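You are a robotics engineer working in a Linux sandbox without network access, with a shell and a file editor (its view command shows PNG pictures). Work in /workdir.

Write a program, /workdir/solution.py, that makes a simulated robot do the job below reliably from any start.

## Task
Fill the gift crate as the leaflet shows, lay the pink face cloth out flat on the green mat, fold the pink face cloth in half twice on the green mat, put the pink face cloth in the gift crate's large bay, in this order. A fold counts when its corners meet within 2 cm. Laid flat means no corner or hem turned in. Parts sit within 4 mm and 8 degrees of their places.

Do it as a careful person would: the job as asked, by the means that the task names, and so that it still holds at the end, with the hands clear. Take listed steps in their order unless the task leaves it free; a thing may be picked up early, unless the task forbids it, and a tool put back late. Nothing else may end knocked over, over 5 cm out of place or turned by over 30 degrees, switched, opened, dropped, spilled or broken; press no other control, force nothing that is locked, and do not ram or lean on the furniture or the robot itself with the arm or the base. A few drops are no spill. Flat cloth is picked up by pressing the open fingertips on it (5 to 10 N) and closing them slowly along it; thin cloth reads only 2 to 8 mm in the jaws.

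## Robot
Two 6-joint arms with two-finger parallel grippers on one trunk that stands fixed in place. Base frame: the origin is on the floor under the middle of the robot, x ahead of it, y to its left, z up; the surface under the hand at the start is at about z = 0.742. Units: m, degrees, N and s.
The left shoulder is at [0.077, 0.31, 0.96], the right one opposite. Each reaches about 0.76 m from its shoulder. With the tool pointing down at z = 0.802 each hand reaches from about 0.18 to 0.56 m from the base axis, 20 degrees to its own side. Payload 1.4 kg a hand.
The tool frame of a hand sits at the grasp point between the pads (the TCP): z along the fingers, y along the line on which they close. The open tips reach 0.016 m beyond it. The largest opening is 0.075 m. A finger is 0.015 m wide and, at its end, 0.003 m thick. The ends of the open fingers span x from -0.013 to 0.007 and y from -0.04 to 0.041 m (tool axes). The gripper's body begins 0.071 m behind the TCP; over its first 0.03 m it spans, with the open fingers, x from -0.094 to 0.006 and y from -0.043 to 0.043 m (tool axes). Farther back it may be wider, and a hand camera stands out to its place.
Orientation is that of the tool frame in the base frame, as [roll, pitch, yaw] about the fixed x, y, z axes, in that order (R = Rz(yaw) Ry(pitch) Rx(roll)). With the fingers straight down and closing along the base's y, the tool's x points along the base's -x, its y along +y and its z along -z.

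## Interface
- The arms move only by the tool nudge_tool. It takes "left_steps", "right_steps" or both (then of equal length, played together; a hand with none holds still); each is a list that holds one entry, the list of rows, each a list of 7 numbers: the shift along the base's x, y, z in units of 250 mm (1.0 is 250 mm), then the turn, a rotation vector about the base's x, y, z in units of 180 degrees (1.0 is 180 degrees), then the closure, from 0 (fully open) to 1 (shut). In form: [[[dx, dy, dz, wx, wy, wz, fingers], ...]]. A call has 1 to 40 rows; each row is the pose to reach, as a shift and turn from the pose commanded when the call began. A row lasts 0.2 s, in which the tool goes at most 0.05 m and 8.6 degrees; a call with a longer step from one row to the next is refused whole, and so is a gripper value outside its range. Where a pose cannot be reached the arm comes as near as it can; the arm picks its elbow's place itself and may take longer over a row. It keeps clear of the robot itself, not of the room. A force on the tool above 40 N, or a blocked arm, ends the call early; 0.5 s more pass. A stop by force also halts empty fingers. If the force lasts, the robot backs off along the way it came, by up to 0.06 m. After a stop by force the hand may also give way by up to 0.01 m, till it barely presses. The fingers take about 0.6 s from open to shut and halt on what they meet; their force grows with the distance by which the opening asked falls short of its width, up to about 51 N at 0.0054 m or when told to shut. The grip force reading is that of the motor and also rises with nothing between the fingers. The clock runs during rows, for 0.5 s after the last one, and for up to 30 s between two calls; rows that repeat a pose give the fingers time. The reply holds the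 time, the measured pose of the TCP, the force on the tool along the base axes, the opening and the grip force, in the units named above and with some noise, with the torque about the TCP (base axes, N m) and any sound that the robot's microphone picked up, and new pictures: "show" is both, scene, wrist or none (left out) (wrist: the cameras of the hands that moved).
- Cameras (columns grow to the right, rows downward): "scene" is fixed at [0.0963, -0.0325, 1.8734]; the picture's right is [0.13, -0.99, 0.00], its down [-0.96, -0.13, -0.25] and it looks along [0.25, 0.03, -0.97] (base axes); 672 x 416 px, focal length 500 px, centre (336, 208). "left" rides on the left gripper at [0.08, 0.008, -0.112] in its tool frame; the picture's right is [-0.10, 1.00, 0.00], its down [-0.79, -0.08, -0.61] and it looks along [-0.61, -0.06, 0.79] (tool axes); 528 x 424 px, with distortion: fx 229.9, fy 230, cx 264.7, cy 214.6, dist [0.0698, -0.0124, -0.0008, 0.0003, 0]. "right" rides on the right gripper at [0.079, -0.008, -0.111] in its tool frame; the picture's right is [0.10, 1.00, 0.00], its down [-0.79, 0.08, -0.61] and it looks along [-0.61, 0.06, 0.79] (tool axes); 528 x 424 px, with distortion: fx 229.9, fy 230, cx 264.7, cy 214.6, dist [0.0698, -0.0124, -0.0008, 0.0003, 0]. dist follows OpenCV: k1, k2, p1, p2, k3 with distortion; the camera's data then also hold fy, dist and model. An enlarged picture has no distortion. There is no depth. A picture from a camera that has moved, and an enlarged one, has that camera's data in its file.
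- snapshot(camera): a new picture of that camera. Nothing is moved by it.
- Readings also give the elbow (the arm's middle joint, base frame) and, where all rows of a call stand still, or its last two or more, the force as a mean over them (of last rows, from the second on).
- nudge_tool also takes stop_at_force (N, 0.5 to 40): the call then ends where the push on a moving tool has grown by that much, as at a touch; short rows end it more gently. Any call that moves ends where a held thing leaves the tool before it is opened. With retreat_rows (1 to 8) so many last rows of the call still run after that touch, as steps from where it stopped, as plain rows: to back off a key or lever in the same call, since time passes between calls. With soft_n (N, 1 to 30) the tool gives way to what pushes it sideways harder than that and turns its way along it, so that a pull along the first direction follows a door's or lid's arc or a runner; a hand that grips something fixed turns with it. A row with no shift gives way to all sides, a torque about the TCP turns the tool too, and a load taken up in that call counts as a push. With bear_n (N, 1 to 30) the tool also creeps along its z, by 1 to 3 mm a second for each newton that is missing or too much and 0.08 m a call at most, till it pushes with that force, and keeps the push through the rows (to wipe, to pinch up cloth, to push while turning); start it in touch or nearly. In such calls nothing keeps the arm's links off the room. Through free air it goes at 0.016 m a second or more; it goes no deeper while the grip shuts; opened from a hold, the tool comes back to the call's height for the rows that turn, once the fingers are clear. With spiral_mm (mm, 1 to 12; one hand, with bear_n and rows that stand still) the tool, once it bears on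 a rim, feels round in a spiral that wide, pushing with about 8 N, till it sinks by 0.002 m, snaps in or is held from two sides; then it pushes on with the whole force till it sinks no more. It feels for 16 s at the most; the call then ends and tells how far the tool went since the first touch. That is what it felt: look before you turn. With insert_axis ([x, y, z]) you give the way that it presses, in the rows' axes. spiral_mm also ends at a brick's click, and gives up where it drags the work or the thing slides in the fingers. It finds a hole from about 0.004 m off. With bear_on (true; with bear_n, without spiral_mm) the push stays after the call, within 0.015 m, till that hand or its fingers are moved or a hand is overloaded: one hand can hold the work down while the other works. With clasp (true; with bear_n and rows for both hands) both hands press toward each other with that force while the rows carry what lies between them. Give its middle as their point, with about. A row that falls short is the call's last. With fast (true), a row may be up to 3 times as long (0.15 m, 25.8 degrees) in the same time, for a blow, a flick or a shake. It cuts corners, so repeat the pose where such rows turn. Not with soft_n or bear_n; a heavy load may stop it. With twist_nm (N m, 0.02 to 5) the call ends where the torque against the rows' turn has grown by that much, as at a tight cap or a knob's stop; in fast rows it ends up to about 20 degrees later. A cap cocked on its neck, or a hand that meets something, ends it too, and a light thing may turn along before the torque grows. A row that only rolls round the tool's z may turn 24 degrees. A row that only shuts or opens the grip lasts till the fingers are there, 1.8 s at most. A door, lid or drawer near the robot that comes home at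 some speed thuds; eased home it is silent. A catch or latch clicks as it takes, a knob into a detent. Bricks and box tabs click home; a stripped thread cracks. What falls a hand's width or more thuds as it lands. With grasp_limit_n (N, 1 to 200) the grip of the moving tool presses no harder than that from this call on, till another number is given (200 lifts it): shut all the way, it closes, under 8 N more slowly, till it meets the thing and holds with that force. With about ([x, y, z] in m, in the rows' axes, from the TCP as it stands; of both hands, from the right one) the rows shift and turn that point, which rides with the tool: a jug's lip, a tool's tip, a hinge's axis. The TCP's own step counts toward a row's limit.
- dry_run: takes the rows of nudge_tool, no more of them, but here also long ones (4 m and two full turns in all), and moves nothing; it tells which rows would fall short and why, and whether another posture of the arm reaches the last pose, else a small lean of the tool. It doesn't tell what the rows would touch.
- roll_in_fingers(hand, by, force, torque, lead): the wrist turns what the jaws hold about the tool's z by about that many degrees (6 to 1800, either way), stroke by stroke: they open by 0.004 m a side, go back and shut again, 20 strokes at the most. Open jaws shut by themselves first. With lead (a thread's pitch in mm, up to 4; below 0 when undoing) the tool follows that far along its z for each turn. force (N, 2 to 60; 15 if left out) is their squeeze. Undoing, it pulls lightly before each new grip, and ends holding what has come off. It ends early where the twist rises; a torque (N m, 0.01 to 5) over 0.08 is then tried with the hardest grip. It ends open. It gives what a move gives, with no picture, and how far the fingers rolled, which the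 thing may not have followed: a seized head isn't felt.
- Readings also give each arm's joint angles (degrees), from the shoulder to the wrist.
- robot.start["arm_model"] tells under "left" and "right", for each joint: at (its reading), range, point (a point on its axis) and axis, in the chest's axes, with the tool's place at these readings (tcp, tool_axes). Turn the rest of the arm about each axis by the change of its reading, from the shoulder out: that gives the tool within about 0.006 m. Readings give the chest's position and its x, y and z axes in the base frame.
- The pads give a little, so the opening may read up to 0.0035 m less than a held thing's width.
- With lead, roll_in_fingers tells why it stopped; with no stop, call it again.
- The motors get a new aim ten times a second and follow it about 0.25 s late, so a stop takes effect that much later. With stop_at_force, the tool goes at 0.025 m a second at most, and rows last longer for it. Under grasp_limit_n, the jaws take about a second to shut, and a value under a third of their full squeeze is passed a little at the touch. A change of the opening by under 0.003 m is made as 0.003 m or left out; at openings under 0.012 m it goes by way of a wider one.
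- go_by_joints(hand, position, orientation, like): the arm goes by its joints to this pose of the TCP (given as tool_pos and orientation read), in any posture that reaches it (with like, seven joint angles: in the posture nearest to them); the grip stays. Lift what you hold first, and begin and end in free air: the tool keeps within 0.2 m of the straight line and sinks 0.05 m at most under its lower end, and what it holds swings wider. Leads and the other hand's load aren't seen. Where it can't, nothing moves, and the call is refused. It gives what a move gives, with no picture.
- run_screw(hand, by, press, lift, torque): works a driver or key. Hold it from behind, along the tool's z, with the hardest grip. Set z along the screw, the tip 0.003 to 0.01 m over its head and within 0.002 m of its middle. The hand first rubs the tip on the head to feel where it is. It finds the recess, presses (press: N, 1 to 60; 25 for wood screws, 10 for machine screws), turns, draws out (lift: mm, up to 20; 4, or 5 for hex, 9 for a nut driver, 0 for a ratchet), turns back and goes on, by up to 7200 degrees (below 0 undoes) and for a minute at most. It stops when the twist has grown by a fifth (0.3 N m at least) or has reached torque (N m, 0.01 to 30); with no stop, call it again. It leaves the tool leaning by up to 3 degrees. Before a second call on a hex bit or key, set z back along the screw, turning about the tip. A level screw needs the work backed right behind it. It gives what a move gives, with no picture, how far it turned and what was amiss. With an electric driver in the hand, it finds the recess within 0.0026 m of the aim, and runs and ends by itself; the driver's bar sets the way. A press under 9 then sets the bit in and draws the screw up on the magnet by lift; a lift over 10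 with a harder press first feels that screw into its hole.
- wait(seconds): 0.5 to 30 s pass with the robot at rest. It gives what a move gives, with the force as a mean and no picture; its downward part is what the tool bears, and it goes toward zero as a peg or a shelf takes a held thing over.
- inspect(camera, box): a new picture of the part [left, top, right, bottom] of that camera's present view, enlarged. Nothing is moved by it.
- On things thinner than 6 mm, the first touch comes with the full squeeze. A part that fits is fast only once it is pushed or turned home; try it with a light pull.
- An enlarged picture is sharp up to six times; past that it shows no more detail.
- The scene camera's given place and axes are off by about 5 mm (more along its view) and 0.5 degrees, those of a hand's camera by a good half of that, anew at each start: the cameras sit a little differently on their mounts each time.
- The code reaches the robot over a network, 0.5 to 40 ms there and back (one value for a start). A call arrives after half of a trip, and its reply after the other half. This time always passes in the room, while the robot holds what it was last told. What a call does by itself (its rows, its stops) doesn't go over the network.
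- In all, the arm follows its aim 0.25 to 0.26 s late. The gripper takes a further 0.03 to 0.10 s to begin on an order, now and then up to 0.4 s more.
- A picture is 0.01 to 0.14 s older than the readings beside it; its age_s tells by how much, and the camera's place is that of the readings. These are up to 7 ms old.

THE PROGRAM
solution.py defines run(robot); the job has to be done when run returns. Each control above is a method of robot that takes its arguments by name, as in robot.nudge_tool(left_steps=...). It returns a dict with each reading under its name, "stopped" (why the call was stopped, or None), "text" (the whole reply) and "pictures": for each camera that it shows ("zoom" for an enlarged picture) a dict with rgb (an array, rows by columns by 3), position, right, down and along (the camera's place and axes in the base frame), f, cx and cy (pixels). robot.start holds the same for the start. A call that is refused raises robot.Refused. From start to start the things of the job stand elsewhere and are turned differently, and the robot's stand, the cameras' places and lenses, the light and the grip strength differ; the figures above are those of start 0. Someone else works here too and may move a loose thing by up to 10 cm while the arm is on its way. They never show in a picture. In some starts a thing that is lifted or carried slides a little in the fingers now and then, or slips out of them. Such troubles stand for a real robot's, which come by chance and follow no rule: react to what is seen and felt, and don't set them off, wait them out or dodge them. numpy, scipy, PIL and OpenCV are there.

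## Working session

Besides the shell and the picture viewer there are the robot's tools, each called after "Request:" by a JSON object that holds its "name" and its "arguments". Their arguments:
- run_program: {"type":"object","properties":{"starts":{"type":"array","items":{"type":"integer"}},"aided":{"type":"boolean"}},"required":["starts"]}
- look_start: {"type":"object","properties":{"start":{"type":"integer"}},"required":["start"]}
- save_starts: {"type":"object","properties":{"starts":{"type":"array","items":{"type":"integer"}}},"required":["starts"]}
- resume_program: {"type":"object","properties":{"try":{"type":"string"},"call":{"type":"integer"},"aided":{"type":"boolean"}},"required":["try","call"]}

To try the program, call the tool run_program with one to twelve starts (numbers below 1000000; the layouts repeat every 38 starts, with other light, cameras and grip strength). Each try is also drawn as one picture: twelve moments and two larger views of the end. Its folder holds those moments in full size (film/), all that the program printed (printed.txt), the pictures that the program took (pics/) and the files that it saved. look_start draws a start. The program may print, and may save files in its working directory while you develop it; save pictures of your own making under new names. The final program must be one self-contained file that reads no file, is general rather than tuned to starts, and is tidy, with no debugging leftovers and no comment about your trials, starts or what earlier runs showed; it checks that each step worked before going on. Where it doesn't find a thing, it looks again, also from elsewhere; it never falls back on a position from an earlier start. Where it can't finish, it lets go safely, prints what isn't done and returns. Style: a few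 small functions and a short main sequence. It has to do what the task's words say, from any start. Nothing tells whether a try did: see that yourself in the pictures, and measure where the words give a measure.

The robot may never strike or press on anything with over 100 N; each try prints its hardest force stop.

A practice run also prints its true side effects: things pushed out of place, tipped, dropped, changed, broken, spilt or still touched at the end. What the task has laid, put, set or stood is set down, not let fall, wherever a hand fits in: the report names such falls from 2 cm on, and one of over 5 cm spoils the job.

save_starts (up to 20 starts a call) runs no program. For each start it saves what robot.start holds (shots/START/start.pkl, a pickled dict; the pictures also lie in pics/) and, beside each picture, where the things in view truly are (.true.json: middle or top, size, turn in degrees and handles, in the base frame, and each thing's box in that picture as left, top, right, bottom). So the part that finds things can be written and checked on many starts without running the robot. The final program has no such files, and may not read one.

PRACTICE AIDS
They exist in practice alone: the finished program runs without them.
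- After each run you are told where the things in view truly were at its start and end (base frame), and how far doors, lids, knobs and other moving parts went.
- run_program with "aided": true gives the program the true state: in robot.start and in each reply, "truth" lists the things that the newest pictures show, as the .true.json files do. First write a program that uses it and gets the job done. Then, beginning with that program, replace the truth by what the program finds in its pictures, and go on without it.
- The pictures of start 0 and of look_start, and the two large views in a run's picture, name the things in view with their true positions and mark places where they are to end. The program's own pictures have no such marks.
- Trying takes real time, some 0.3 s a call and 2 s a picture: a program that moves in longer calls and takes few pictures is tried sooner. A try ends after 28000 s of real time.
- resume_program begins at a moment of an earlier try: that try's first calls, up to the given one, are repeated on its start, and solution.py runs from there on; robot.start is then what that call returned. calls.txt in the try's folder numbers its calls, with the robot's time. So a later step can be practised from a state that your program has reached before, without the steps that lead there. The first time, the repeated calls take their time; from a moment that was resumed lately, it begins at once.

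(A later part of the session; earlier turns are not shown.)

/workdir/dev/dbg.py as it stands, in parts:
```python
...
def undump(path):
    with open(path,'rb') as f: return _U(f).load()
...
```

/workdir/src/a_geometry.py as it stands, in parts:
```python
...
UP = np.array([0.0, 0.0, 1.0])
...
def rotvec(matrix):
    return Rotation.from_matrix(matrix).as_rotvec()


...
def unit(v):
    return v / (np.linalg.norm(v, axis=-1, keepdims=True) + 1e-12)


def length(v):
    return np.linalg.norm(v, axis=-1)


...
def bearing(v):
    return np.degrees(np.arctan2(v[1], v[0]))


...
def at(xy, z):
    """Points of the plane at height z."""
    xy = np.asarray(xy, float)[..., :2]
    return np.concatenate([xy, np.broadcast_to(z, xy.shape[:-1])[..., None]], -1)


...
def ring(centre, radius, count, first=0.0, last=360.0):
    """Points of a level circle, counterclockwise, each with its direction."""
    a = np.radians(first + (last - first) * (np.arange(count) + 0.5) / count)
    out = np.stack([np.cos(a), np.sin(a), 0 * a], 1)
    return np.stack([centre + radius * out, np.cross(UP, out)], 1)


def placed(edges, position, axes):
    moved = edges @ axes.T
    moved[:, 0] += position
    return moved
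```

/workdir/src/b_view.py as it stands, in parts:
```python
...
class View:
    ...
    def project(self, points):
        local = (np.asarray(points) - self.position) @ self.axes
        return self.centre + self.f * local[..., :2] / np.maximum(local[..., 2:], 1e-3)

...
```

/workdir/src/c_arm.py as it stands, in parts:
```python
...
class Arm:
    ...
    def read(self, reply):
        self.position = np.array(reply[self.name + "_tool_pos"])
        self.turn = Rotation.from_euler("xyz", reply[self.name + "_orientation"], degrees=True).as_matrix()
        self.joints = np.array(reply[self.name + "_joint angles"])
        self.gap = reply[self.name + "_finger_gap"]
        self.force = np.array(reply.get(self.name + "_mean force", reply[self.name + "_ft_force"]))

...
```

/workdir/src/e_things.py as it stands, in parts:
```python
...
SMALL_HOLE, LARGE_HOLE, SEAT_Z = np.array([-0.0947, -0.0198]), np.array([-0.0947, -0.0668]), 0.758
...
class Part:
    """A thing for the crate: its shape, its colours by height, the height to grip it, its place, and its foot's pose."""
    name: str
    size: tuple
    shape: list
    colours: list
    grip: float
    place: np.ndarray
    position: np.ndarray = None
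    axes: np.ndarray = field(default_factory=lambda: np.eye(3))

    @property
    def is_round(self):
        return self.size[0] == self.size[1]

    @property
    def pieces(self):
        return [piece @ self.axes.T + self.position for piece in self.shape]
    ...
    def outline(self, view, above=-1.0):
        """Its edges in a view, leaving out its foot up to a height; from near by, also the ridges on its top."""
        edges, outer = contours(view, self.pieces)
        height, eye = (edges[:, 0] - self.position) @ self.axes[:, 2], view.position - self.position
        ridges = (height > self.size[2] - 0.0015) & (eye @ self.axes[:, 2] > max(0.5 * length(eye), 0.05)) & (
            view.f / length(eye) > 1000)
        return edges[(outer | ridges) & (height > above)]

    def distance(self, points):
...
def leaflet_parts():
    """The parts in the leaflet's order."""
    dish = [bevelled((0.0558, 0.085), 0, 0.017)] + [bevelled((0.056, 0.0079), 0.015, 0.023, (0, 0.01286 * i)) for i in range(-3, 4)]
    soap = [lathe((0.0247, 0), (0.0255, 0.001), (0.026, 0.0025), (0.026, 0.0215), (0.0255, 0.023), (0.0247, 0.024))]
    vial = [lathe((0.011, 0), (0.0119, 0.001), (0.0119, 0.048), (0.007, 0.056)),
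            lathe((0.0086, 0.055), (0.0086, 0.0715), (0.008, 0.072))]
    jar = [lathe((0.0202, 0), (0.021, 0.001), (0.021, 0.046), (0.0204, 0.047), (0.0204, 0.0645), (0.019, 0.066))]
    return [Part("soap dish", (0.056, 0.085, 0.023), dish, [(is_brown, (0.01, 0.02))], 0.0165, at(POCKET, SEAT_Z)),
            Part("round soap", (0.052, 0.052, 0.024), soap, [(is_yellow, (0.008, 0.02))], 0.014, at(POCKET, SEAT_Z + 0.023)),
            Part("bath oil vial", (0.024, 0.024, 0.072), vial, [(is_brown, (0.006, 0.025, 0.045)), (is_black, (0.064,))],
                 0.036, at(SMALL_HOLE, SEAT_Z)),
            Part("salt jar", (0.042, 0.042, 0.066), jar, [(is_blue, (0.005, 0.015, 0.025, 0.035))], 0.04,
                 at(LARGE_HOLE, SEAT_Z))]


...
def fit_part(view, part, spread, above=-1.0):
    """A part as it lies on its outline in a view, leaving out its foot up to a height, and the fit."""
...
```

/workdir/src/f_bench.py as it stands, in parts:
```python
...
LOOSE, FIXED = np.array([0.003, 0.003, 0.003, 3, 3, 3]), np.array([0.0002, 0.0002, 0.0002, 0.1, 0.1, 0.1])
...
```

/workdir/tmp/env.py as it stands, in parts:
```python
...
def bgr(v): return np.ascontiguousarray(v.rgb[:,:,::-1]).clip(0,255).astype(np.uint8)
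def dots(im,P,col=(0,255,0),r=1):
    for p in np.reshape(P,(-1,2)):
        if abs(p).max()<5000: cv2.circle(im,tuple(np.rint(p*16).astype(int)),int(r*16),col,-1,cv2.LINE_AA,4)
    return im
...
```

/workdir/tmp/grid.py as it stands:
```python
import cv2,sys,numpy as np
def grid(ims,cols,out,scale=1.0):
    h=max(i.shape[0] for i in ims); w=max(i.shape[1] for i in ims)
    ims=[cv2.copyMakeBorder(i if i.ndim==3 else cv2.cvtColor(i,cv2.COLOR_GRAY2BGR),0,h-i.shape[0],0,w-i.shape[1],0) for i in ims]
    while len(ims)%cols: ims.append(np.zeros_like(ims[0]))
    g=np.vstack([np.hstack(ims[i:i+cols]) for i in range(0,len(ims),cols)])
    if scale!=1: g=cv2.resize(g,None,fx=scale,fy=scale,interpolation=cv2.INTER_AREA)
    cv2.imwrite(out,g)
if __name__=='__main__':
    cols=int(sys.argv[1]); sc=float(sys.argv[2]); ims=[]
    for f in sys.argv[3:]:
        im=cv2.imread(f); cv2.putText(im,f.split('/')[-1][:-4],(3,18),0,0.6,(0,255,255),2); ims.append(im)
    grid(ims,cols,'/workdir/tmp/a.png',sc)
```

```bash
cd /workdir && cat src/g_parts.py
```

```text
# ---------------------------------------------------------------- filling the crate

PAD = np.array([-0.002, 0.0, 0.008])  # the middle of the finger pads, in tool axes
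ROOMY = 0.018


@dataclass
class Grasp:
    """A tool's pose in a part's frame, and the opening with which it comes and goes."""
    offset: np.ndarray
    turn: np.ndarray
    opening: float

    def on(self, position, axes):
        return position + axes @ self.offset, axes @ self.turn


@dataclass
class Plan:
    """How a hand takes a part, where it stands it, and how much room (m) that leaves."""
    score: float
    arm: Arm
    grasp: Grasp
    held: Grasp
    position: np.ndarray
    axes: np.ndarray


def grasps(part, leans):
    """Ways to take a standing part, cheapest first: the cost, the grasp as the fingers close, and as they then hold it."""
    found = []
    for lean, spare in itertools.product(leans, (0.024, 0.013)):
        opening = min(part.size[0] + spare, OPEN)
        if part.is_round:
            ways = itertools.product(np.arange(0, 360, 15 if lean < 45 else 7.5), [0], [0], [0] if lean < 45 else [0, -0.006])
        elif len(leans) > 1 and opening == OPEN:
            ways = itertools.product((90, -90), (0, -12, 12, -22, 22), (0, -12, 12), (0, -0.02, 0.02))
        else:
            ways = itertools.product((90, -90), [0], [0], [0])
        for yaw, askew, roll, along in ways:
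            turn = fingers_down(yaw, lean)
            held = Grasp(at(along * heading(yaw), part.grip) - turn @ PAD, turn, opening)
            twist = spin(askew) @ rot(np.radians(roll) * at(heading(yaw), 0))
            pad = held.offset + turn @ PAD
            closing = Grasp(pad - twist @ turn @ PAD, twist @ turn, opening)
            cost = (1e-4 * abs(lean) + 2e-4 * abs(askew) + 5e-4 * abs(roll) + 0.2 * (0.024 - spare)
                    + abs(along) * (0.7 if part.is_round else 0.1))
            found.append((cost, closing, held))
    return sorted(found, key=lambda way: way[0])


def ease(bench, arm, part, grasp, position, axes):
    """The room (m) that a hand has for this grasp of a part at this pose, less a toll for nearing the joints' limits."""
    tool, turn = grasp.on(position, axes)
    if arm.slack(tool, turn) < -8:
        return -1.0
    read = bench.rig.reading(arm, tool, turn)
    slack = min(arm.slack(*read), arm.slack(read[0] + 0.04 * UP, read[1]))
    points, radii = hand_points(tool, turn, grasp.opening)
    room = min((bench.room(points + np.multiply.outer([0, 0.02, 0.045], UP)[:, None], part) - radii).min(),
               2 * ((points[:, 2] - radii).min() - TABLE_Z) + 0.006, 0.7 * off_stand(*read, grasp.opening) + 0.002, ROOMY)
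    return room - 0.0007 * max(9 - slack, 0) - 0.004 * max(-slack, 0) - 1e-5 * abs(arm.inverse(*read)[6])


def best_plan(bench, arm, part, leans, position, yaws):
    """The easiest way for a hand to take a part and stand it at a position, turned to one of these yaws."""
    best, known = Plan(-1.0, arm, None, None, position, None), {}
    for cost, closing, held in grasps(part, leans):
        if ROOMY - cost <= best.score:
            break
        taking = ease(bench, arm, part, closing, part.position, level(part.axes))
        for axes in map(spin, yaws if taking - cost > best.score else []):
            key = np.rint(1000 * np.r_[(axes @ held.turn).ravel(), axes @ held.offset, held.opening]).astype(int).tobytes()
            if key not in known:
                known[key] = ease(bench, arm, part, held, position, axes)
            score = min(taking, known[key]) - cost + 0.2 * (max(taking, known[key]) - ROOMY)
            if score > best.score:
                best = Plan(score, arm, closing, held, position, axes)
    return best


def crate_plan(bench, part):
    """How the right hand puts a part in its place."""
    yaws = bearing(bench.crate.axes[:, 0]) + np.arange(0, 360, 15 if part.is_round else 180)
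    return best_plan(bench, bench.rig.right, part, [0], bench.crate.place(part.place), yaws)


def relay_places(bench, part):
    """Level, free places that both hands reach, the roomiest first."""
    rig = bench.rig
    points = grid(np.array([0.4, 0.0]), 0.3, 0.015).reshape(-1, 2)
    beyond = (abs((points - rig.mat) @ spin(rig.mat_yaw)[:2, :2]) - MAT_SIZE / 2).max(-1)
    points = at(points, np.where(beyond < 0, MAT_Z, TABLE_Z))
    right, left = (length(points[:, :2] - arm.base[:2]) for arm in (rig.right, rig.left))
    score = (np.minimum(bench.room(points + 0.004 * UP, part), max(part.size[:2]) / 2 + 0.03)
             - 0.15 * np.maximum(left - 0.45, 0) - np.maximum(right - 0.45, 0) - 0.5 * np.maximum(0.25 - points[:, 0], 0)
             - (abs(beyond) < max(part.size[:2]) / 2 + 0.004) - 0.001 * (left + right))
    places = []
    for i in np.argsort(-score)[:150]:
        if all(length(points[i] - place) > 0.04 for place in places):
            places.append(points[i])
    return places[:4]


def relay_plan(bench, part):
    """How the left hand brings a part to where the right hand can take it."""
    plans = []
    for place in relay_places(bench, part):
        yaws = bearing(part.axes[:, 0]) + np.arange(0, 360, 15)
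        if not part.is_round:
            grasp = [held for _, _, held in grasps(part, [0])]
            eases = np.array([max(ease(bench, bench.rig.right, part, one, place, spin(yaw)) for one in grasp) for yaw in yaws])
            yaws = yaws[eases > eases.max() - 0.003]
        plans.append(best_plan(bench, bench.rig.left, part, (-10, 0, 10, 20, 30, 38, 45, 50, 54, 58), place, yaws))
        if plans[-1].score > 0.008:
            break
    return max(plans, key=lambda plan: plan.score)


def lower(rig, arm, depth, force=5):
    """Go straight down till the hand meets something. Returns how much of the depth is left."""
    end = arm.position - depth * UP
    for limit in (force, 2 * force):
        start = arm.position[2]
        stopped = rig.shift(arm, end - arm.position, stop_at_force=limit)
        if not stopped or arm.position[2] - end[2] < 0.004 or start - arm.position[2] < 0.001:
            break
    return arm.position[2] - end[2]


def holds(arm, part):
    return abs(arm.gap - part.size[0] + 0.002) < 0.006


def let_go(rig, arm, opening, rise):
    rig.fingers(arm, opening, rows=3)
    rig.shift(arm, rise * UP)


def take(bench, part, plan):
    """Pick a part up. Returns how it sits in the hand, or None if it was missed or has been moved."""
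    rig, arm, grasp = bench.rig, plan.arm, plan.grasp
    expected, axes, rise = part.position, level(part.axes), part.size[2] - part.grip + 0.04
    rig.park(rig.other(arm))
    rig.travel(arm, *grasp.on(expected + rise * UP, axes), grasp.opening)
    view = rig.look(arm.name)
    there = bench.refit(view, part)
    note(rig, f'hover {there} {mm(part.position - expected)}', view, part)
    if not there or length(part.position - expected) > 0.015:
        part.position = None
        spot(part, [bench.apart_from(view, part)], expected, 0.13)
        return None
    axes = axes if part.is_round else level(part.axes)
    tool, turn = grasp.on(part.position, axes)
    rig.settle({arm: Goal(tool + (rise - 0.025) * UP, turn)}, 0.002)
    rig.go(arm, tool, turn, stop_at_force=8)
    short = rig.pose(arm)[0][2] - tool[2]
    if short > 0.004:
        short = lower(rig, arm, short, 8)
    note(rig, 'down %s' % mm(rig.pose(arm)[0] - tool), None, None)
    if short < 0.007:
        rig.fingers(arm, 0, rows=4)
    if not holds(arm, part) or arm.opening > 0:
        let_go(rig, arm, grasp.opening, rise)
        return None
    now, now_turn = rig.pose(arm)
    offset = plan.held.offset + plan.held.turn @ ((now - tool) @ turn * [1, 0, 1])
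    return Grasp(offset, plan.held.turn, grasp.opening)


def in_hand(rig, arm, part, grasp):
    """Take a held part's pose from the hand's."""
    tool, turn = rig.pose(arm)
    part.axes = turn @ grasp.turn.T
    part.position = tool - part.axes @ grasp.offset


def look_at_held(bench, arm, part, grasp, enlarged=False):
    """A view of a held part, which gets the pose that this grasp gives it."""
    in_hand(bench.rig, arm, part, grasp)
    frame = block(np.add(part.size[:2], 0.03), 0, part.size[2]) @ part.axes.T + part.position
    view = bench.rig.look(arm.name, frame if enlarged else None)
    if not holds(arm, part):
        raise Trouble(f"the {part.name} slipped out of the fingers")
    in_hand(bench.rig, arm, part, grasp)
    return view


def measured_hold(bench, arm, part, grasp):
    """The grasp as an enlarged picture shows it."""
    view = bench.apart_from(look_at_held(bench, arm, part, grasp, enlarged=True), part)
    found, fit = fit_part(view, part, LOOSE * ([1, 1, 1, 0.05, 0.05, 0.01] if part.is_round else 1))
    for spread in (LOOSE, 3 * LOOSE):
        slid, better = fit_part(view, part, spread) if fit.score < 0.85 else (found, fit)
        if better.score > fit.score + 0.12:
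            found, fit = slid, better
    if is_shown(view, found, fit):
        part.position, part.axes = found.position, found.axes
    tool, turn = bench.rig.pose(arm)
    new = Grasp(part.axes.T @ (tool - part.position), part.axes.T @ turn, grasp.opening)
    part.fit = fit
    note(bench.rig, f'held {mm(new.offset - grasp.offset)} {np.degrees(rotvec(new.turn @ grasp.turn.T)).round(1)}', view, part)
    return new


def carry(bench, arm, part, grasp, position, axes):
    """Take a held part over everything on the table to this pose."""
    tool, turn = grasp.on(position, axes)
    hang = position[2] - lowest(tool, turn)
    bench.rig.travel(arm, tool, turn, floor=SAFE_Z - min(hang, 0), speed=0.18)


def stand(bench, part, plan, grasp):
    """Set a held part down on the table."""
    rig, arm = bench.rig, plan.arm
    axes = level(plan.axes @ plan.held.turn @ grasp.turn.T)
    carry(bench, arm, part, grasp, plan.position + 0.03 * UP, axes)
    grasp = measured_hold(bench, arm, part, grasp)
    rig.settle({arm: Goal(*grasp.on(plan.position + 0.01 * UP, axes))}, 0.002)
    left = lower(rig, arm, 0.015)
    tool, turn = rig.pose(arm)
    part.axes = level(turn @ grasp.turn.T)
    part.position = at(tool - part.axes @ grasp.offset, plan.position[2])
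    note(rig, f'stood left {left:.4f}', None, part)
    let_go(rig, arm, grasp.opening, part.size[2] - part.grip + 0.03)


def aim(bench, arm, part, grasp):
    """Look at a held part over its place. Returns its way there, or None if it has slid in the fingers."""
    view = look_at_held(bench, arm, part, grasp)
    if not (bench.refit_crate(view, 0.003) or bench.refit_crate(view, 0.02)):
        raise Trouble("the crate is not where it was")
    way = bench.crate.place(part.place) - part.position
    note(bench.rig, f' aim {mm(way)} crate {bench.fit.met.sum()} {bench.fit.share:.2f} z {bench.crate.position[2]:.4f} f {arm.force.round(0)}', None, None)
    return None if bench.has_left(view, part, FIXED) else way


def lower_in(bench, arm, part, grasp, yaw):
    """Lower a held part into its place, correcting by sight on the way down. Returns whether it is home."""
    rig, depth = bench.rig, max(INSERT_Z - part.place[2], 0)
    for height in (0.02, 0.006, 0.003, 0.003, 0.003, 0.003):
        axes = bench.crate.axes @ spin(yaw) if height > 0.003 else part.axes
        tool, turn = grasp.on(bench.crate.place(part.place) + (depth + height) * UP, axes)
        rig.move({arm: [Goal(tool + max(height, 0.005) * UP, turn), Goal(tool)]}, 0.1,
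                 **({"stop_at_force": 12} if height < 0.02 else {}))
        way = aim(bench, arm, part, grasp)
        if way is None:
            return False
        if -way[2] < depth + 0.007 and length(way[:2]) < (0.0007 if depth else 0.0015):
            break
    for _ in range(3):
        before = way[2]
        rig.shift(arm, way * [0.5, 0.5, 1] - 0.001 * UP, stop_at_force=10)
        way = aim(bench, arm, part, grasp)
        if way is None or way[2] > -0.001 or way[2] < before + 0.001:
            break
    return way is not None and way[2] > -0.0055 and length(way[:2]) < 0.003


def insert(bench, part, plan, grasp):
    """Put a held part in its place in the crate."""
    rig, arm = bench.rig, plan.arm
    yaw = bearing((plan.axes @ plan.held.turn @ grasp.turn.T)[:, 0]) - bearing(bench.crate.axes[:, 0])
    yaw = yaw if part.is_round else 180 * round(yaw / 180)
    for _ in range(4):
        carry(bench, arm, part, grasp, bench.crate.place(part.place + [0.09, 0, 0.05]), bench.crate.axes @ spin(yaw))
        grasp = measured_hold(bench, arm, part, grasp)
        if lower_in(bench, arm, part, grasp, yaw):
            break
    let_go(rig, arm, min(grasp.opening, part.size[0] + 0.01), part.size[2] - part.grip + 0.03)


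def is_seated(bench, arm, part):
    """Whether the hand's camera shows a part in its place."""
    view = bench.rig.look(arm.name)
    bench.refit_crate(view)
    part.position, part.axes = bench.crate.place(part.place), bench.crate.axes
    return not bench.has_left(view, part, (0.001, 0.001, 0.0007, 0.5, 0.5, 1))


def make_room_at_crate(bench):
    """Where the crate stands too close to the robot for the hand to fit in between, ease it a little farther off."""
    rig, arm, moved = bench.rig, bench.rig.right, 0.0
    for _ in range(3):
        turn = bench.crate.axes @ fingers_down(-90)
        lack = 0.006 - off_stand(*rig.reading(arm, bench.crate.place(at(POCKET, 0.78)), turn), 0.068)
        if lack < 0.002 or moved > 0.033:
            return
        before, ahead = bench.crate.position, bench.crate.axes[:, 0]
        start = bench.crate.place(np.array([0.112, 0, 0.757 + TIP]))
        rig.park(rig.left)
        rig.travel(arm, start + 0.03 * UP, bench.crate.axes @ fingers_down(0), 0.05)
        if not bench.refit_crate(rig.look(arm.name), 0.01):
            return
        push = min(lack + 0.004, 0.038 - moved)
        start = bench.crate.place(np.array([0.112, 0, 0.757 + TIP]))
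        rig.go(arm, start, stop_at_force=10)
        rig.go(arm, start + (0.016 + push) * ahead, stop_at_force=15)
        rig.move({arm: [Goal(start + push * ahead), Goal(start + push * ahead + 0.06 * UP - 0.05 * ahead)]}, 0.1)
        bench.crate.position = before + push * ahead
        ok = bench.refit_crate(rig.look(arm.name), 0.01)
        moved += (bench.crate.position - before) @ ahead
        note(rig, f'crate lack {lack:.4f} moved {moved:.4f} {ok}', None, None)


def put_in_crate(bench, part):
    """One step on a part's way: to where the right hand reaches it, or from there into its place."""
    plan = crate_plan(bench, part)
    direct = plan.score > 0.004 or (plan.score > -0.01 and bench.rig.right.distance(part.position) < 0.47)
    if not direct:
        plan = relay_plan(bench, part)
    note(bench.rig, f'PLAN {part.name} {plan.arm.name} {plan.score:.4f} at {mm(plan.position)} ' + (plan.grasp and f'yaw {bearing(-(part.axes @ plan.grasp.turn)[:, 0]):.0f}->{bearing(-(plan.axes @ plan.grasp.turn)[:, 0]):.0f} lean {np.degrees(np.arccos(-plan.grasp.turn[2, 2])):.0f} gap {plan.grasp.opening}' or ''), None, None)
    if plan.grasp is None:
        raise Trouble(f"the {part.name} is out of reach")
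    grasp = take(bench, part, plan)
    if grasp and direct:
        insert(bench, part, plan, grasp)
        if is_seated(bench, plan.arm, part):
            bench.seated.append(part)
    elif grasp:
        stand(bench, part, plan, grasp)


def fill_crate(bench):
    bench.survey(bench.parts)
    make_room_at_crate(bench)
    for part in bench.parts:
        for attempt in range(6):
            if part.position is None:
                bench.survey([other for other in bench.parts if other not in bench.seated], attempt)
            elif part not in bench.seated:
                put_in_crate(bench, part)
        if part not in bench.seated:
            raise Trouble(f"the {part.name} is not in its place")
```

```bash
cd /workdir && cat dev/dbg.py dev/p1.py mk.sh tmp/env.py tmp/L; echo ------; cat dev/cl.py dev/e4.py dev/e5.py dev/e7.py dev/e8.py dev/e9.py
```

```text
# ---- DEV helpers
import pickle, os
np.set_printoptions(precision=4, suppress=True, linewidth=200)
KEEP_VIEWS=True
def log(*a):
    with open('log.txt','a') as f: print(*a, file=f)
def mm(v): return (np.asarray(v)*1000).round(1).tolist()
def truth(r,name):
    for t in r.get('truth',[]):
        if t['name']==name: return t
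class Spy:
    def __init__(s,robot): s.r=robot; s.start=robot.start; s.Refused=robot.Refused; s.n=0; s.last=robot.start; s.T={}; s.note(robot.start); s.clock=0
    def odd(s,k,r):
        t=[l for l in r.get('text','').split('\n') if any(w in l for w in ('short','reach','clear','limit','sound','thud','left the'))]
        if t: log('  TEXT',s.n,k,' | '.join(t)[:400])
    def note(s,r):
        for t in r.get('truth',[]): s.T[t['name']]=t
    def __getattr__(s,k):
        def f(**kw):
            s.n+=1; r=getattr(s.r,k)(**kw); s.last=r; s.note(r); s.odd(k,r); s.clock=r.get('clock',s.clock); return r
        return f
class _P(pickle.Pickler):
    def persistent_id(s,o):
        if isinstance(o,type) and globals().get(o.__name__) is o and o.__module__==Rig.__module__: return o.__name__
        if isinstance(o,type(log)) and globals().get(o.__name__) is o: return o.__name__
        if isinstance(o,Spy): return 'None'
class _U(pickle.Unpickler):
    def persistent_load(s,k): return globals().get(k)
def dump(o,path):
    with open(path,'wb') as f: _P(f).dump(o)
def undump(path):
    with open(path,'rb') as f: return _U(f).load()
def save_state(rig,name,*extra):
    dump((rig,extra),f'{name}.pkl'); log('STATE',name,'call',rig.robot.n)
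def shot(rig,tag,top=0.85):
    P=np.concatenate([at(rig.mat_corners(),z) for z in (MAT_Z,top)])
    v=rig.picture('scene',rig.box('scene',P)); rig.nshot=getattr(rig,'nshot',0)+1
    cv2.imwrite(f's{rig.nshot:02d}_{tag}.png',v.rgb[:,:,::-1].astype(np.uint8)); t=rig.robot.T.get('pink face cloth')
    if t: log(tag,t['lies_open'],t['top_z'],(np.array(t['own_corners'])*1000).astype(int).tolist(),{k:v for k,v in t.items() if k not in ('name','lies_open','top_z','own_corners','box','middle','size','kind')} if rig.__dict__.pop('full',0) else '')
    return t
def brief(rig,tag,arms=None):
    log(tag,(rig.robot.last.get('stopped') or '')[:70],*[f"{a.name[0]} {mm(rig.pose(a)[0]+TIP*rig.pose(a)[1][:,2])} f{a.force.round(1)} gap{a.gap*1000:.1f}" for a in arms or rig.arms])
def note(rig,text,view=None,part=None):
    r=rig.robot; out=f'{r.n:3d} {r.clock:5.0f} {text}'
    t=part and isinstance(r,Spy) and r.T.get(part.name)
    if t and part.position is not None and view is not None:
        off=rig.mat-np.array(r.T['green mat']['top'][:2]); out+=f" err {mm(part.position+part.axes[:,2]*part.size[2]/2-np.array(t['centre'])-np.r_[off,0])} tilt {t['tilt']}"
    if part is not None and hasattr(part,'fit'): out+=f' fit {part.fit.seen.mean():.1f}/{part.fit.share:.2f}'
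    log(out)
    if view is not None and getattr(rig,'last_saved',None)!=r.n:
        rig.last_saved=r.n; im=np.ascontiguousarray(view.rgb[:,:,::-1]).astype(np.uint8)
        if part is not None and part.position is not None:
            for p in view.project(part.outline(view)[::2,0]):
                if abs(p).max()<5000: cv2.circle(im,tuple(np.rint(p*16).astype(int)),10,(0,255,0),-1,cv2.LINE_AA,4)
        cv2.imwrite(f'v{r.n:03d}_{text.split()[0].strip("?")}.jpg',im)
        if KEEP_VIEWS: dump((replace(view,rgb=view.rgb.astype(np.uint8)),part and replace(part),rig.mat,dict(r.T),[(rig.pose(a),a.gap) for a in rig.arms]),f'v{r.n:03d}.pkl')
def run(robot):
    rig=Rig(Spy(robot)); find_mat(rig); rig.look('scene'); bench=Bench(rig)
    try: fill_crate(bench)
    except Trouble as t: print('TROUBLE',t)
    rig.park(rig.right); bench.maps=[]; save_state(rig,'filled',bench)
#!/bin/bash
cd /workdir; cat src/*.py > solution.py; for f in "$@"; do cat dev/$f.py >> solution.py; done; python3 -m py_compile solution.py
import glob,json,sys,pickle
sys.path.insert(0,'/workdir/tmp')
for f in sorted(glob.glob('/workdir/src/*.py')): exec(compile(open(f).read(),f,'exec'))
exec(open('/workdir/dev/dbg.py').read())
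from grid import grid as montage
def true(s):
    T={}
    for c in ('scene','left','right'):
        for t in json.load(open(f'/workdir/shots/{s}/pics/000_{c}.true.json'))['things']: T[t['name']]=t
    return T
def bgr(v): return np.ascontiguousarray(v.rgb[:,:,::-1]).clip(0,255).astype(np.uint8)
def dots(im,P,col=(0,255,0),r=1):
    for p in np.reshape(P,(-1,2)):
        if abs(p).max()<5000: cv2.circle(im,tuple(np.rint(p*16).astype(int)),int(r*16),col,-1,cv2.LINE_AA,4)
    return im
def survey(s):
    rig,V=undump(f'/workdir/runs/019_start{s}/survey.pkl'); m=at(rig.mat,MAT_Z)
    for c,v,j in V: v.rgb=v.rgb.astype(np.float32); v.position=m+(v.position-m)*1.0102
    T=true(s); off=rig.mat-(np.array(T["gift crate's large bay"]['top'][:2])+[-0.019,0.325])
    return rig,V,T,off
#!/bin/bash
# usage: L run_start [grep pattern] [max lines]
d=$(ls -d /workdir/runs/*_start$1|tail -1); grep -E "${2:-.}" $d/log.txt | head -${3:-60} | cut -c1-${4:-150}
------
def start_rig(robot):
    rig=Rig(Spy(robot)); find_mat(rig)
    b=rig.robot.T["gift crate's large bay"]['top']; rig.off=rig.mat-(np.array(b[:2])+[-0.019,0.325])
    rig.look('scene')
    for arm in rig.arms:
        rig.park(rig.other(arm))
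        for _ in tour(rig,arm,at(rig.mat_corners(),MAT_Z),3):
            rig.look(arm.name); f=rig.last_fit; log(arm.name,f.met.sum(),round(f.share,2),mm(f.x[:3]),np.degrees(f.x[3:]).round(1),mm(arm.finger_offset))
    return rig
def load_rig(robot,path):
    rig,extra=undump(path); rig.robot=Spy(robot); rig.call('wait',seconds=0.5); return rig
def corners(rig,tag,top=0.85): return np.array(shot(rig,tag,top)['own_corners'])+np.r_[rig.off,0]
def press_close(rig,arms,force=7,rows=8,mode='bear'):
    for a in arms:
        rig.shift(a,-0.04*UP,stop_at_force=4); brief(rig," touch",[a])
        still=[(a.position,a.turn,a.opening)]
        close=[(a.position,a.turn,a.opening*(1-(i+1)/rows)) for i in range(rows)]
        if mode=='bear': rig.play({a:still*3+close},bear_n=force)
        elif mode=='axis': rig.play({a:still*3+close},bear_n=force,insert_axis=[0,0,-1])
        else: rig.play({a:[(p-mode*UP,t,o) for p,t,o in still*2+close+close[-1:]]})
        brief(rig,' shut',[a])
def pinch(rig,T,gap=0.05,**kw):
    for a,(xy,R) in T.items(): rig.travel(a,at(xy,0.81)-TIP*R[:,2],R,gap,floor=0.81)
    rig.settle({a:Goal(at(xy,0.756)-TIP*R[:,2],R) for a,(xy,R) in T.items()},0.003); brief(rig,' near',list(T))
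    press_close(rig,list(T),**kw)
def tipgoal(p,R,o=None): return Goal(np.asarray(p)-TIP*R[:,2],R,o)
def apinch(rig,T,gap=0.04,force=7,rows=8,z0=0.758):
    """T: arm -> (xy of centre, R, anchor direction xy (unit, toward the fixed finger) or 0)"""
    for a,(xy,R,d) in T.items(): rig.travel(a,at(xy,0.80)-TIP*R[:,2],R,gap,floor=0.80)
    rig.settle({a:Goal(at(xy,z0)-TIP*R[:,2],R) for a,(xy,R,d) in T.items()},0.002); brief(rig,' near',list(T))
    for a,(xy,R,d) in T.items():
        rig.shift(a,-0.04*UP,stop_at_force=4); brief(rig," touch",[a])
    P={}
    for a,(xy,R,d) in T.items():
        P[a]=[(a.position,a.turn,gap)]*3+[(a.position+at(d,0)*gap/2*t,a.turn,gap*(1-t)) for t in np.arange(1,rows+1)/rows]
    rig.play(P,bear_n=force,insert_axis=[0,0,-1]); brief(rig,' shut',list(T))
def tip(rig,a): p,R=rig.pose(a); return p+TIP*R[:,2]
def report(c,pairs): log('   meet',[mm(c[i]-c[j])[:2] for i,j in pairs])

def chk(rig,goals):
    for a,gs in goals.items():
        s=[round(rig.slack(a,g.position,g.turn)) for g in gs]
        if min(s)<1: log('   SLACK',a.name,s)
    return goals
def roll(R,deg): return R@rot([np.radians(deg),0,0])
def run(robot):
    rig=start_rig(robot); L,R=rig.arms; save_state(rig,'cal')
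    c=corners(rig,'start')[:,:2]; mid=c.mean(0)
    RL,RR=fingers_down(-15,30),fingers_down(0,20)
    rig.park(R)
    try: pinch(rig,{R:(c[2]+0.032*unit(mid-c[2]),RR),L:(c[3]+0.032*unit(mid-c[3]),RL)},mode='axis')
    except Exception as e: print(e); return
    rig.look('left'); rig.look('right')
    rig.move({a:[Goal(rig.pose(a)[0]+0.08*UP)] for a in rig.arms},0.1); brief(rig,'lift')
    T=fingers_down(0,35)
    def both(pts,w): return {a:[tipgoal(at(rig.on_mat(x,a.side*w/2),z),T) for x,z in pts] for a in rig.arms}
    rig.move(both([(0.08,1.0)],0.19),0.15); brief(rig,'up'); shot(rig,'up',1.05); save_state(rig,'up')
def run(robot):
    rig=load_rig(robot,'/workdir/runs/010_start5/up.pkl'); L,R=rig.arms
    def both(pts,w,lean): return {a:[tipgoal(at(rig.on_mat(x,a.side*w/2),z),fingers_down(0,l)) for (x,z),l in zip(pts,lean)] for a in rig.arms}
    rig.move(both([(-0.13,1.01)],0.195,[25]),0.12); brief(rig,'back'); shot(rig,'back',1.05)
    rig.move(both([(-0.08,0.955),(-0.0,0.87)],0.195,[25,25]),0.08); brief(rig,'half'); shot(rig,'half',1.05)
    rig.move(both([(0.08,0.78),(0.10,0.755)],0.195,[25,25]),0.08); brief(rig,'down'); shot(rig,'down',0.85)
    rig.through({a:[(a.position,a.turn,0.03)] for a in rig.arms},rest=2)
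    rig.move({a:[Goal(rig.pose(a)[0]+0.08*UP)] for a in rig.arms},0.1); brief(rig,'lift')
    rig.look('left'); rig.look('right')
    rig.park(R); rig.full=1; shot(rig,'flat'); save_state(rig,'flat')
def run(robot):
    rig=load_rig(robot,'/workdir/runs/011_start5/flat.pkl'); L,R=rig.arms
    c=corners(rig,'flat')[:,:2]
    ex=unit(c[3]+c[2]-c[0]-c[1]); ey=np.array([-ex[1],ex[0]]); yaw=bearing(ex)
    gap=0.04; T={}; E={}; Y={}
    for a,far,near in ((L,3,0),(R,2,1)):
        Q=c[far]-a.side*0.014*ey
        for tw,lean in [(t,l) for t in (75,60,45) for l in (20,30,38)]:
            u=heading(yaw+a.side*(90-tw)); I=Q-0.032*u; Rr=fingers_down(yaw-a.side*tw,lean)
            if rig.slack(a,at(I+gap/2*u,0.79)-TIP*Rr[:,2],Rr)>3: break
        log(a.name,tw,lean); T[a]=(I+gap/2*u,Rr,-u); Y[a]=(tw,lean)
        d=I-c[far]; E[a]=c[near]-(d@ex)*ex+(d@ey)*ey+0.005*ex
    apinch(rig,T,gap); shot(rig,'pinched'); rig.look('left'); rig.look('right')
    S={a:tip(rig,a) for a in rig.arms}
    def path(ts): return chk(rig,{a:[tipgoal(at(S[a][:2]+(E[a]-S[a][:2])*t,0.745+h),fingers_down(yaw-a.side*(Y[a][0]+(95-Y[a][0])*t),Y[a][1]+(25-Y[a][1])*t)) for t,h in ts] for a in rig.arms})
    rig.move(path([(0.04,0.03),(0.2,0.07),(0.5,0.09)]),0.08); brief(rig,'top'); shot(rig,'top')
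    rig.move(path([(0.8,0.06),(0.96,0.028),(1.0,0.016)]),0.08); brief(rig,'down'); shot(rig,'down')
    rig.through({a:[(a.position,a.turn,0.04)] for a in rig.arms},rest=2); shot(rig,'open')
    rig.move({a:[Goal(rig.pose(a)[0]-at(0.05*ex,0)),Goal(rig.pose(a)[0]+0.08*UP-at(0.05*ex,0))] for a in rig.arms},0.08); brief(rig,'lift')
    rig.look('left'); rig.look('right')
    rig.full=1; c=corners(rig,'fold1'); report(c,[(0,3),(1,2)]); save_state(rig,'fold1')
def run(robot):
    rig=load_rig(robot,'/workdir/runs/013_start5/fold1.pkl'); L,R=rig.arms
    rig.park(R)
    t=shot(rig,'f1'); q=np.array(t['corners'])[:,:2]+rig.off  # near right, far right, far left, near left
    A=(q[2]+q[3])/2; B=(q[0]+q[1])/2; u=unit(A-B); yaw=bearing(u)-90
    gap=0.045; I=A-0.037*u; a=L
    R0=roll(fingers_down(yaw,10),4); log(R0[:,1])
    if R0[2,1]>0: R0=roll(fingers_down(yaw,10),-4)
    apinch(rig,{a:(I+gap/2*u,R0,-u)},gap); shot(rig,'pinched'); rig.look('left')
    S=tip(rig,a); E=B+(0.037+0.008)*u
    def path(ts): return chk(rig,{a:[tipgoal(at(S[:2]+(E-S[:2])*t,0.748+h),fingers_down(yaw,10)) for t,h in ts]})
    rig.move(path([(0.04,0.03),(0.2,0.065),(0.5,0.085)]),0.08); brief(rig,'top'); shot(rig,'top')
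    rig.move(path([(0.8,0.06),(0.96,0.034),(1.0,0.024)]),0.08); brief(rig,'down'); shot(rig,'down')
    rig.through({a:[(a.position,a.turn,0.045)]},rest=2); shot(rig,'open')
    rig.move({a:[Goal(rig.pose(a)[0]-at(0.06*u,0)),Goal(rig.pose(a)[0]+0.08*UP-at(0.06*u,0))]},0.08); brief(rig,'lift')
    rig.look('left'); rig.park(L)
    rig.full=1; c=corners(rig,'fold2'); report(c,[(0,3),(1,2),(0,1),(3,2)]); save_state(rig,'fold2')
def run(robot):
    rig=load_rig(robot,'/workdir/runs/014_start5/fold2.pkl'); L,R=rig.arms
    rig.park(L); t=shot(rig,'f2'); q=np.array(t['corners'])[:,:2]+rig.off  # near right, far right, far left, near left
    A=(q[0]+q[1])/2; B=(q[2]+q[3])/2; u=unit(A-B); yaw=bearing(u)+90
    gap=0.055; I=A-0.046*u; a=R
    R0=roll(fingers_down(yaw,5),-6); log(R0[:,1])
    if R0[2,1]<0: R0=roll(fingers_down(yaw,5),6)
    import types
    apinch(rig,{a:(I+gap/2*u,R0,-u)},gap,z0=0.775); shot(rig,'pinched'); rig.look('right')
    S=tip(rig,a); bay=rig.on_mat(0.019,-0.325); T=fingers_down(0,5)
    rig.move(chk(rig,{a:[tipgoal(S+[0,0.01,0.04],R0),tipgoal(S+[0,0.05,0.12],T),tipgoal(at([bay[0],S[1]],0.90),T)]}),0.08); brief(rig,'up'); shot(rig,'up'); rig.look('right')
    rig.move(chk(rig,{a:[tipgoal(at(bay+[0,0.04],0.90),T),tipgoal(at(bay+[0,0.04],0.86),T)]}),0.08); brief(rig,'over'); shot(rig,'over'); rig.look('right')
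    rig.move(chk(rig,{a:[tipgoal(at(bay+[0,0.02],0.82),T),tipgoal(at(bay+[0,-0.02],0.775),T),tipgoal(at(bay+[0,-0.025],0.762),T)]}),0.06); brief(rig,'down'); shot(rig,'down'); rig.look('right')
    rig.through({a:[(a.position,a.turn,0.055)]},rest=2); shot(rig,'open')
    rig.move({a:[Goal(rig.pose(a)[0]+0.04*UP),Goal(rig.pose(a)[0]+0.15*UP+[0.03,0.02,0])]},0.08); brief(rig,'lift')
    rig.look('right')
    rig.full=1; c=corners(rig,'bay'); report(c,[(0,3),(1,2),(0,1),(3,2)]); save_state(rig,'bay')
```

View /workdir/start0/pics/000_scene.png

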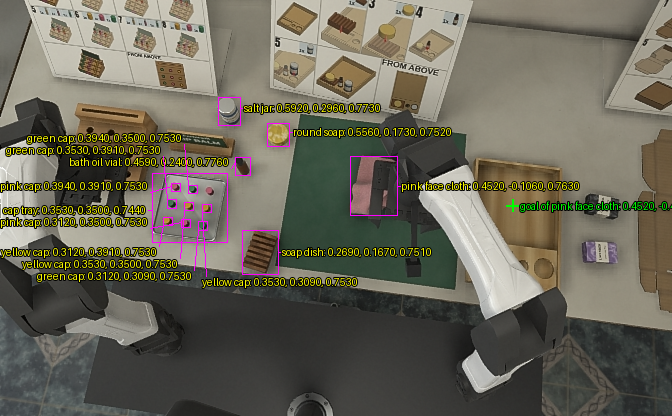

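```bash
cd /workdir && cat tmp/t16.py; echo; cat tmp/t18.py; echo; cat tmp/t10.py; ls runs/025_start5 | head -80; ls runs
```

```text
exec(open('/workdir/tmp/env.py').read()); ims=[]
for v,p,t in undump('tmp/held.pkl'):
    c=lambda q:q.position+q.axes[:,2]*q.size[2]/2; ray=unit(c(p)-v.position); out=[]
    for sp in (LOOSE*[1,1,1,.05,.05,.01],LOOSE):
        q,f=fit_part(v,p,sp); out.append(f'{1000*(c(q)-c(p))@ray:5.1f} {np.degrees(rotvec(q.axes@p.axes.T)).round(1)} sc {f.score:.2f} sh {f.share:.2f} n {f.seen.sum()}')
    print(p.name[-4:],*out,sep=' | ')
for s,run,ns in ((5,'024',(59,62,85)),(6,'024',(76,79,107,136,180)),(5,'025',(78,)),(5,'024',(33,)),(6,'024',(50,51,52))):
  for n in ns:
    for f in glob.glob(f'runs/{run}_start{s}/v{n:03d}.pkl'):
        v,p,mat,T,poses=undump(f); v.rgb=v.rgb.astype(np.float32); p=replace(leaflet_parts()[0],position=p.position,axes=p.axes); out=[]
        if 'gift crate' in T and T['soap dish']['centre'][2]>0.76:
            cr,_=Crate(at(p.position[:2]-spin(bearing(p.axes[:,0]))[:2,:2]@POCKET*np.sign(p.axes[0,0]),RIM_Z),spin(wrap(bearing(p.axes[:,0]),180))).fitted(v.without(p.pieces),(.005,.005,.003,.7,.7,1.5))
            p=replace(p,position=cr.place(p.place),axes=cr.axes); ab=0.011
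        else: p.position=at(p.position,T['soap dish']['centre'][2]-0.0115); ab=-1
        for sp in ((0.001,0.001,0.0007,0.5,0.5,1),LOOSE):
            q,f=fit_part(v,p,sp,ab); out.append(f'{mm(q.position-p.position)} {np.degrees(rotvec(q.axes@p.axes.T)).round(1)} sc {f.score:.2f} sh {f.share:.2f}')
        print(s,n,int(v.f),*out,sep=' | '); E=v.project(q.outline(v,ab)[:,0]); ims.append(dots(bgr(v),E,(0,255,0),0.8))
montage(ims[:3],3,'tmp/a.png')

__name__='x'; exec(open('/workdir/tmp/t10.py').read())
for i,r,z0 in ((3,0.0206,0.052),(2,0.0086,0.056)):
  out=[]
  for s in (5,6):
    off,parts,crate,T,V=load(s); P=leaflet_parts()[i]
    for c,n,v in V:
        if n!=P.name: continue
        q,f=fit_part(v,replace(P,position=at(parts[n].position,0.74)),(0.003,0.003,0.001,.01,.01,.01)); b=bearing(v.position-q.position); sc=[]
        zs=z0+np.arange(-0.005,0.005,0.0001)
        for z in zs:
            E=placed(ring(z*UP,r,20,b-55,b+55)*[[1],[-1]],q.position,q.axes); pr=pixel_pairs(v,E)
            sc.append(edge_profiles(v,pr[:,0],outward_normals(pr),1,q.edge)[0][:,1].mean())
        out.append((round(1000*zs[np.argmax(sc)].item(),1),round(max(sc).item(),2),round(np.degrees(np.arccos(unit(v.position-q.position)[2])).item())))
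  print(P.name,out)

exec(open('/workdir/tmp/env.py').read())
def load(s):
    mat,parts,crate,T,V=undump(f'runs/023_start{s}/views.pkl')
    for _,_,v in V: v.rgb=v.rgb.astype(np.float32)
    return mat-np.array(true(s)['green mat']['top'][:2]),{p.name:p for p in parts},crate,T,V
if __name__=='__main__':
  ims=[]
  for s in (5,6):
    off,parts,crate,T,V=load(s)
    print(s,mm(off),[n for _,n,_ in V])
    for c,n,v in V:
        if n=='soap dish':
            p=parts[n]; t=true(s)[n]; p.position=at(np.array(t['centre'][:2])+off,t['centre'][2]-0.0115); p.axes=spin(t['yaw']+90)
            im=(255*(bgr(v)/255)**0.7).astype(np.uint8)
            for r in p.pieces: dots(im,v.project(r),(255,255,0),1.5)
            ims.append(im)
  montage(ims[:9],3,'tmp/a.png')
calls.txt
filled.pkl
film
film.png
log.txt
pics
printed.txt
solution.py
v034.pkl
v034_hover.jpg
v041.pkl
v041_held.jpg
v052.pkl
v052_hover.jpg
v059.pkl
v059_held.jpg
v062.pkl
v062_left.jpg
v065.pkl
v065_left.jpg
v068.pkl
v068_left.jpg
v071.pkl
v071_left.jpg
v074.pkl
v074_left.jpg
v078.pkl
v078_left.jpg
v082.pkl
v082_hover.jpg
v088.pkl
v088_held.jpg
v098.pkl
v098_hover.jpg
v108.pkl
v108_left.jpg
v111.pkl
v111_left.jpg
v114.pkl
v114_left.jpg
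v118.pkl
v118_left.jpg
v122.pkl
v122_hover.jpg
v129.pkl
v129_held.jpg
v144.pkl
v144_held.jpg
v147.pkl
v147_left.jpg
v150.pkl
v150_left.jpg
v153.pkl
v153_left.jpg
v156.pkl
v156_left.jpg
v159.pkl
v159_left.jpg
v163.pkl
v163_left.jpg
v167.pkl
v167_hover.jpg
v175.pkl
v175_held.jpg
v184.pkl
v184_hover.jpg
v191.pkl
v191_held.jpg
v194.pkl
v194_left.jpg
v197.pkl
v197_left.jpg
v200.pkl
v200_left.jpg
v203.pkl
v203_left.jpg
v206.pkl
v206_left.jpg
v209.pkl
v209_left.jpg
002_start1
004_start14
005_start0
006_start0
007_start15
007_start17
007_start9
008_start5
009_start5
010_start5
011_start5
012_start5
013_start5
014_start5
015_start5
016_start5
017_start5
018_start5
019_start11
019_start13
019_start27
019_start29
019_start33
019_start4
019_start6
019_start8
020_start13
021_start13
022_start13
022_start5
023_start5
023_start6
024_start5
024_start6
025_start5
025_start6
```

```bash
cd /workdir && python3 - <<'E'
import re
p='src/e_things.py'; s=open(p).read()
s=s.replace('''    place: np.ndarray
    position: np.ndarray = None''','''    place: np.ndarray
    lid: tuple = None  # radius and height of a lid's lower rim
    position: np.ndarray = None''')
s=s.replace('''        return edges[(outer | ridges) & (height > above)]
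''','''        edges, eye = edges[(outer | ridges) & (height > above)], eye @ self.axes
        if self.lid and length(eye[:2]) > 0.035:
            rim = ring(self.lid[1] * UP, self.lid[0], 24, bearing(eye) - 55, bearing(eye) + 55) * [[1], [-1]]
            edges = np.r_[edges, placed(rim, self.position, self.axes)]
        return edges
''')
s=s.replace('''                 at(LARGE_HOLE, SEAT_Z))]''','''                 at(LARGE_HOLE, SEAT_Z), lid=(0.0206, 0.0523))]''')
open(p,'w').write(s)
E
cat > tmp/t16.py <<'E'
exec(open('/workdir/tmp/env.py').read()); ims=[]
P={p.name:p for p in leaflet_parts()}
for v,p,t in undump('tmp/held.pkl'):
    p=replace(P[p.name],position=p.position,axes=p.axes)
    c=lambda q:q.position+q.axes[:,2]*q.size[2]/2; ray=unit(c(p)-v.position); out=[]
    for sp in (LOOSE*[1,1,1,.05,.05,.01],LOOSE):
        q,f=fit_part(v,p,sp); out.append(f'{1000*(c(q)-c(p))@ray:5.1f} {np.degrees(rotvec(q.axes@p.axes.T)).round(1)} sc {f.score:.2f} sh {f.share:.2f} n {f.seen.sum()}')
    print(p.name[-4:],*out,sep=' | ')
    if 'jar' in p.name: ims.append(dots(bgr(v),v.project(q.outline(v)[:,0]),(0,255,0),1))
montage(ims[:3],3,'tmp/a.png')
E
python3 tmp/t16.py
```

```text
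dish |  -1.8 [ 0.  -0.1 -0. ] sc 0.78 sh 0.86 n 272 |  -1.8 [ 0.  -0.6  0. ] sc 0.80 sh 0.90 n 270
soap |  -9.1 [-0. -0.  0.] sc 0.97 sh 1.00 n 93 |  -9.0 [-0.1 -0.1 -0.2] sc 0.96 sh 1.00 n 93
vial |  -2.1 [ 0. -0.  0.] sc 0.96 sh 1.00 n 60 |  -1.7 [0.2 0.  0.3] sc 0.95 sh 1.00 n 58
 jar |  -4.1 [ 0.  0. -0.] sc 0.69 sh 0.77 n 97 |  -2.0 [1.7 0.2 0.4] sc 0.87 sh 0.96 n 96
 jar |  -4.5 [ 0. -0.  0.] sc 0.69 sh 0.75 n 96 |  -1.9 [2.1 0.2 0.4] sc 0.87 sh 0.93 n 97
 jar |  -5.1 [ 0.  0. -0.] sc 0.69 sh 0.76 n 97 |  -2.2 [2.3 0.3 0.5] sc 0.87 sh 0.93 n 95
 jar |  -5.1 [ 0.  0. -0.] sc 0.70 sh 0.78 n 96 |  -2.2 [2.3 0.3 0.2] sc 0.87 sh 0.94 n 94
dish |  -0.8 [-0.1 -0.1  0. ] sc 0.92 sh 0.97 n 276 |  -0.9 [-0.2 -0.2 -0. ] sc 0.92 sh 0.97 n 275
soap |  -0.7 [ 0.  0. -0.] sc 0.79 sh 0.90 n 93 |  -0.7 [-0.1  0.2 -0. ] sc 0.80 sh 0.90 n 93
vial |   0.8 [-0.  0.  0.] sc 0.95 sh 0.96 n 55 |   1.0 [ 0.1  0.1 -0.2] sc 0.97 sh 0.96 n 53
vial |  -1.6 [ 0.  0. -0.] sc 0.97 sh 1.00 n 59 |  -1.3 [0.2 0.  0.1] sc 0.98 sh 1.00 n 57
vial |  -2.4 [ 0.  0. -0.] sc 0.99 sh 1.00 n 56 |  -1.8 [ 0.3 -0.   0.1] sc 0.98 sh 1.00 n 57
vial |  -1.7 [ 0.  0. -0.] sc 0.98 sh 1.00 n 57 |  -1.2 [ 0.3 -0.   0. ] sc 0.98 sh 1.00 n 57
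 jar |  -0.7 [ 0. -0. -0.] sc 0.73 sh 0.74 n 92 |  -1.7 [ 1.   0.2 -0.2] sc 0.91 sh 0.95 n 93
```

```bash
cd /workdir && sed -i 's/^KEEP_VIEWS=True/KEEP_VIEWS=False/' dev/dbg.py && ./mk.sh dbg p1
```

```text
(no output)
```

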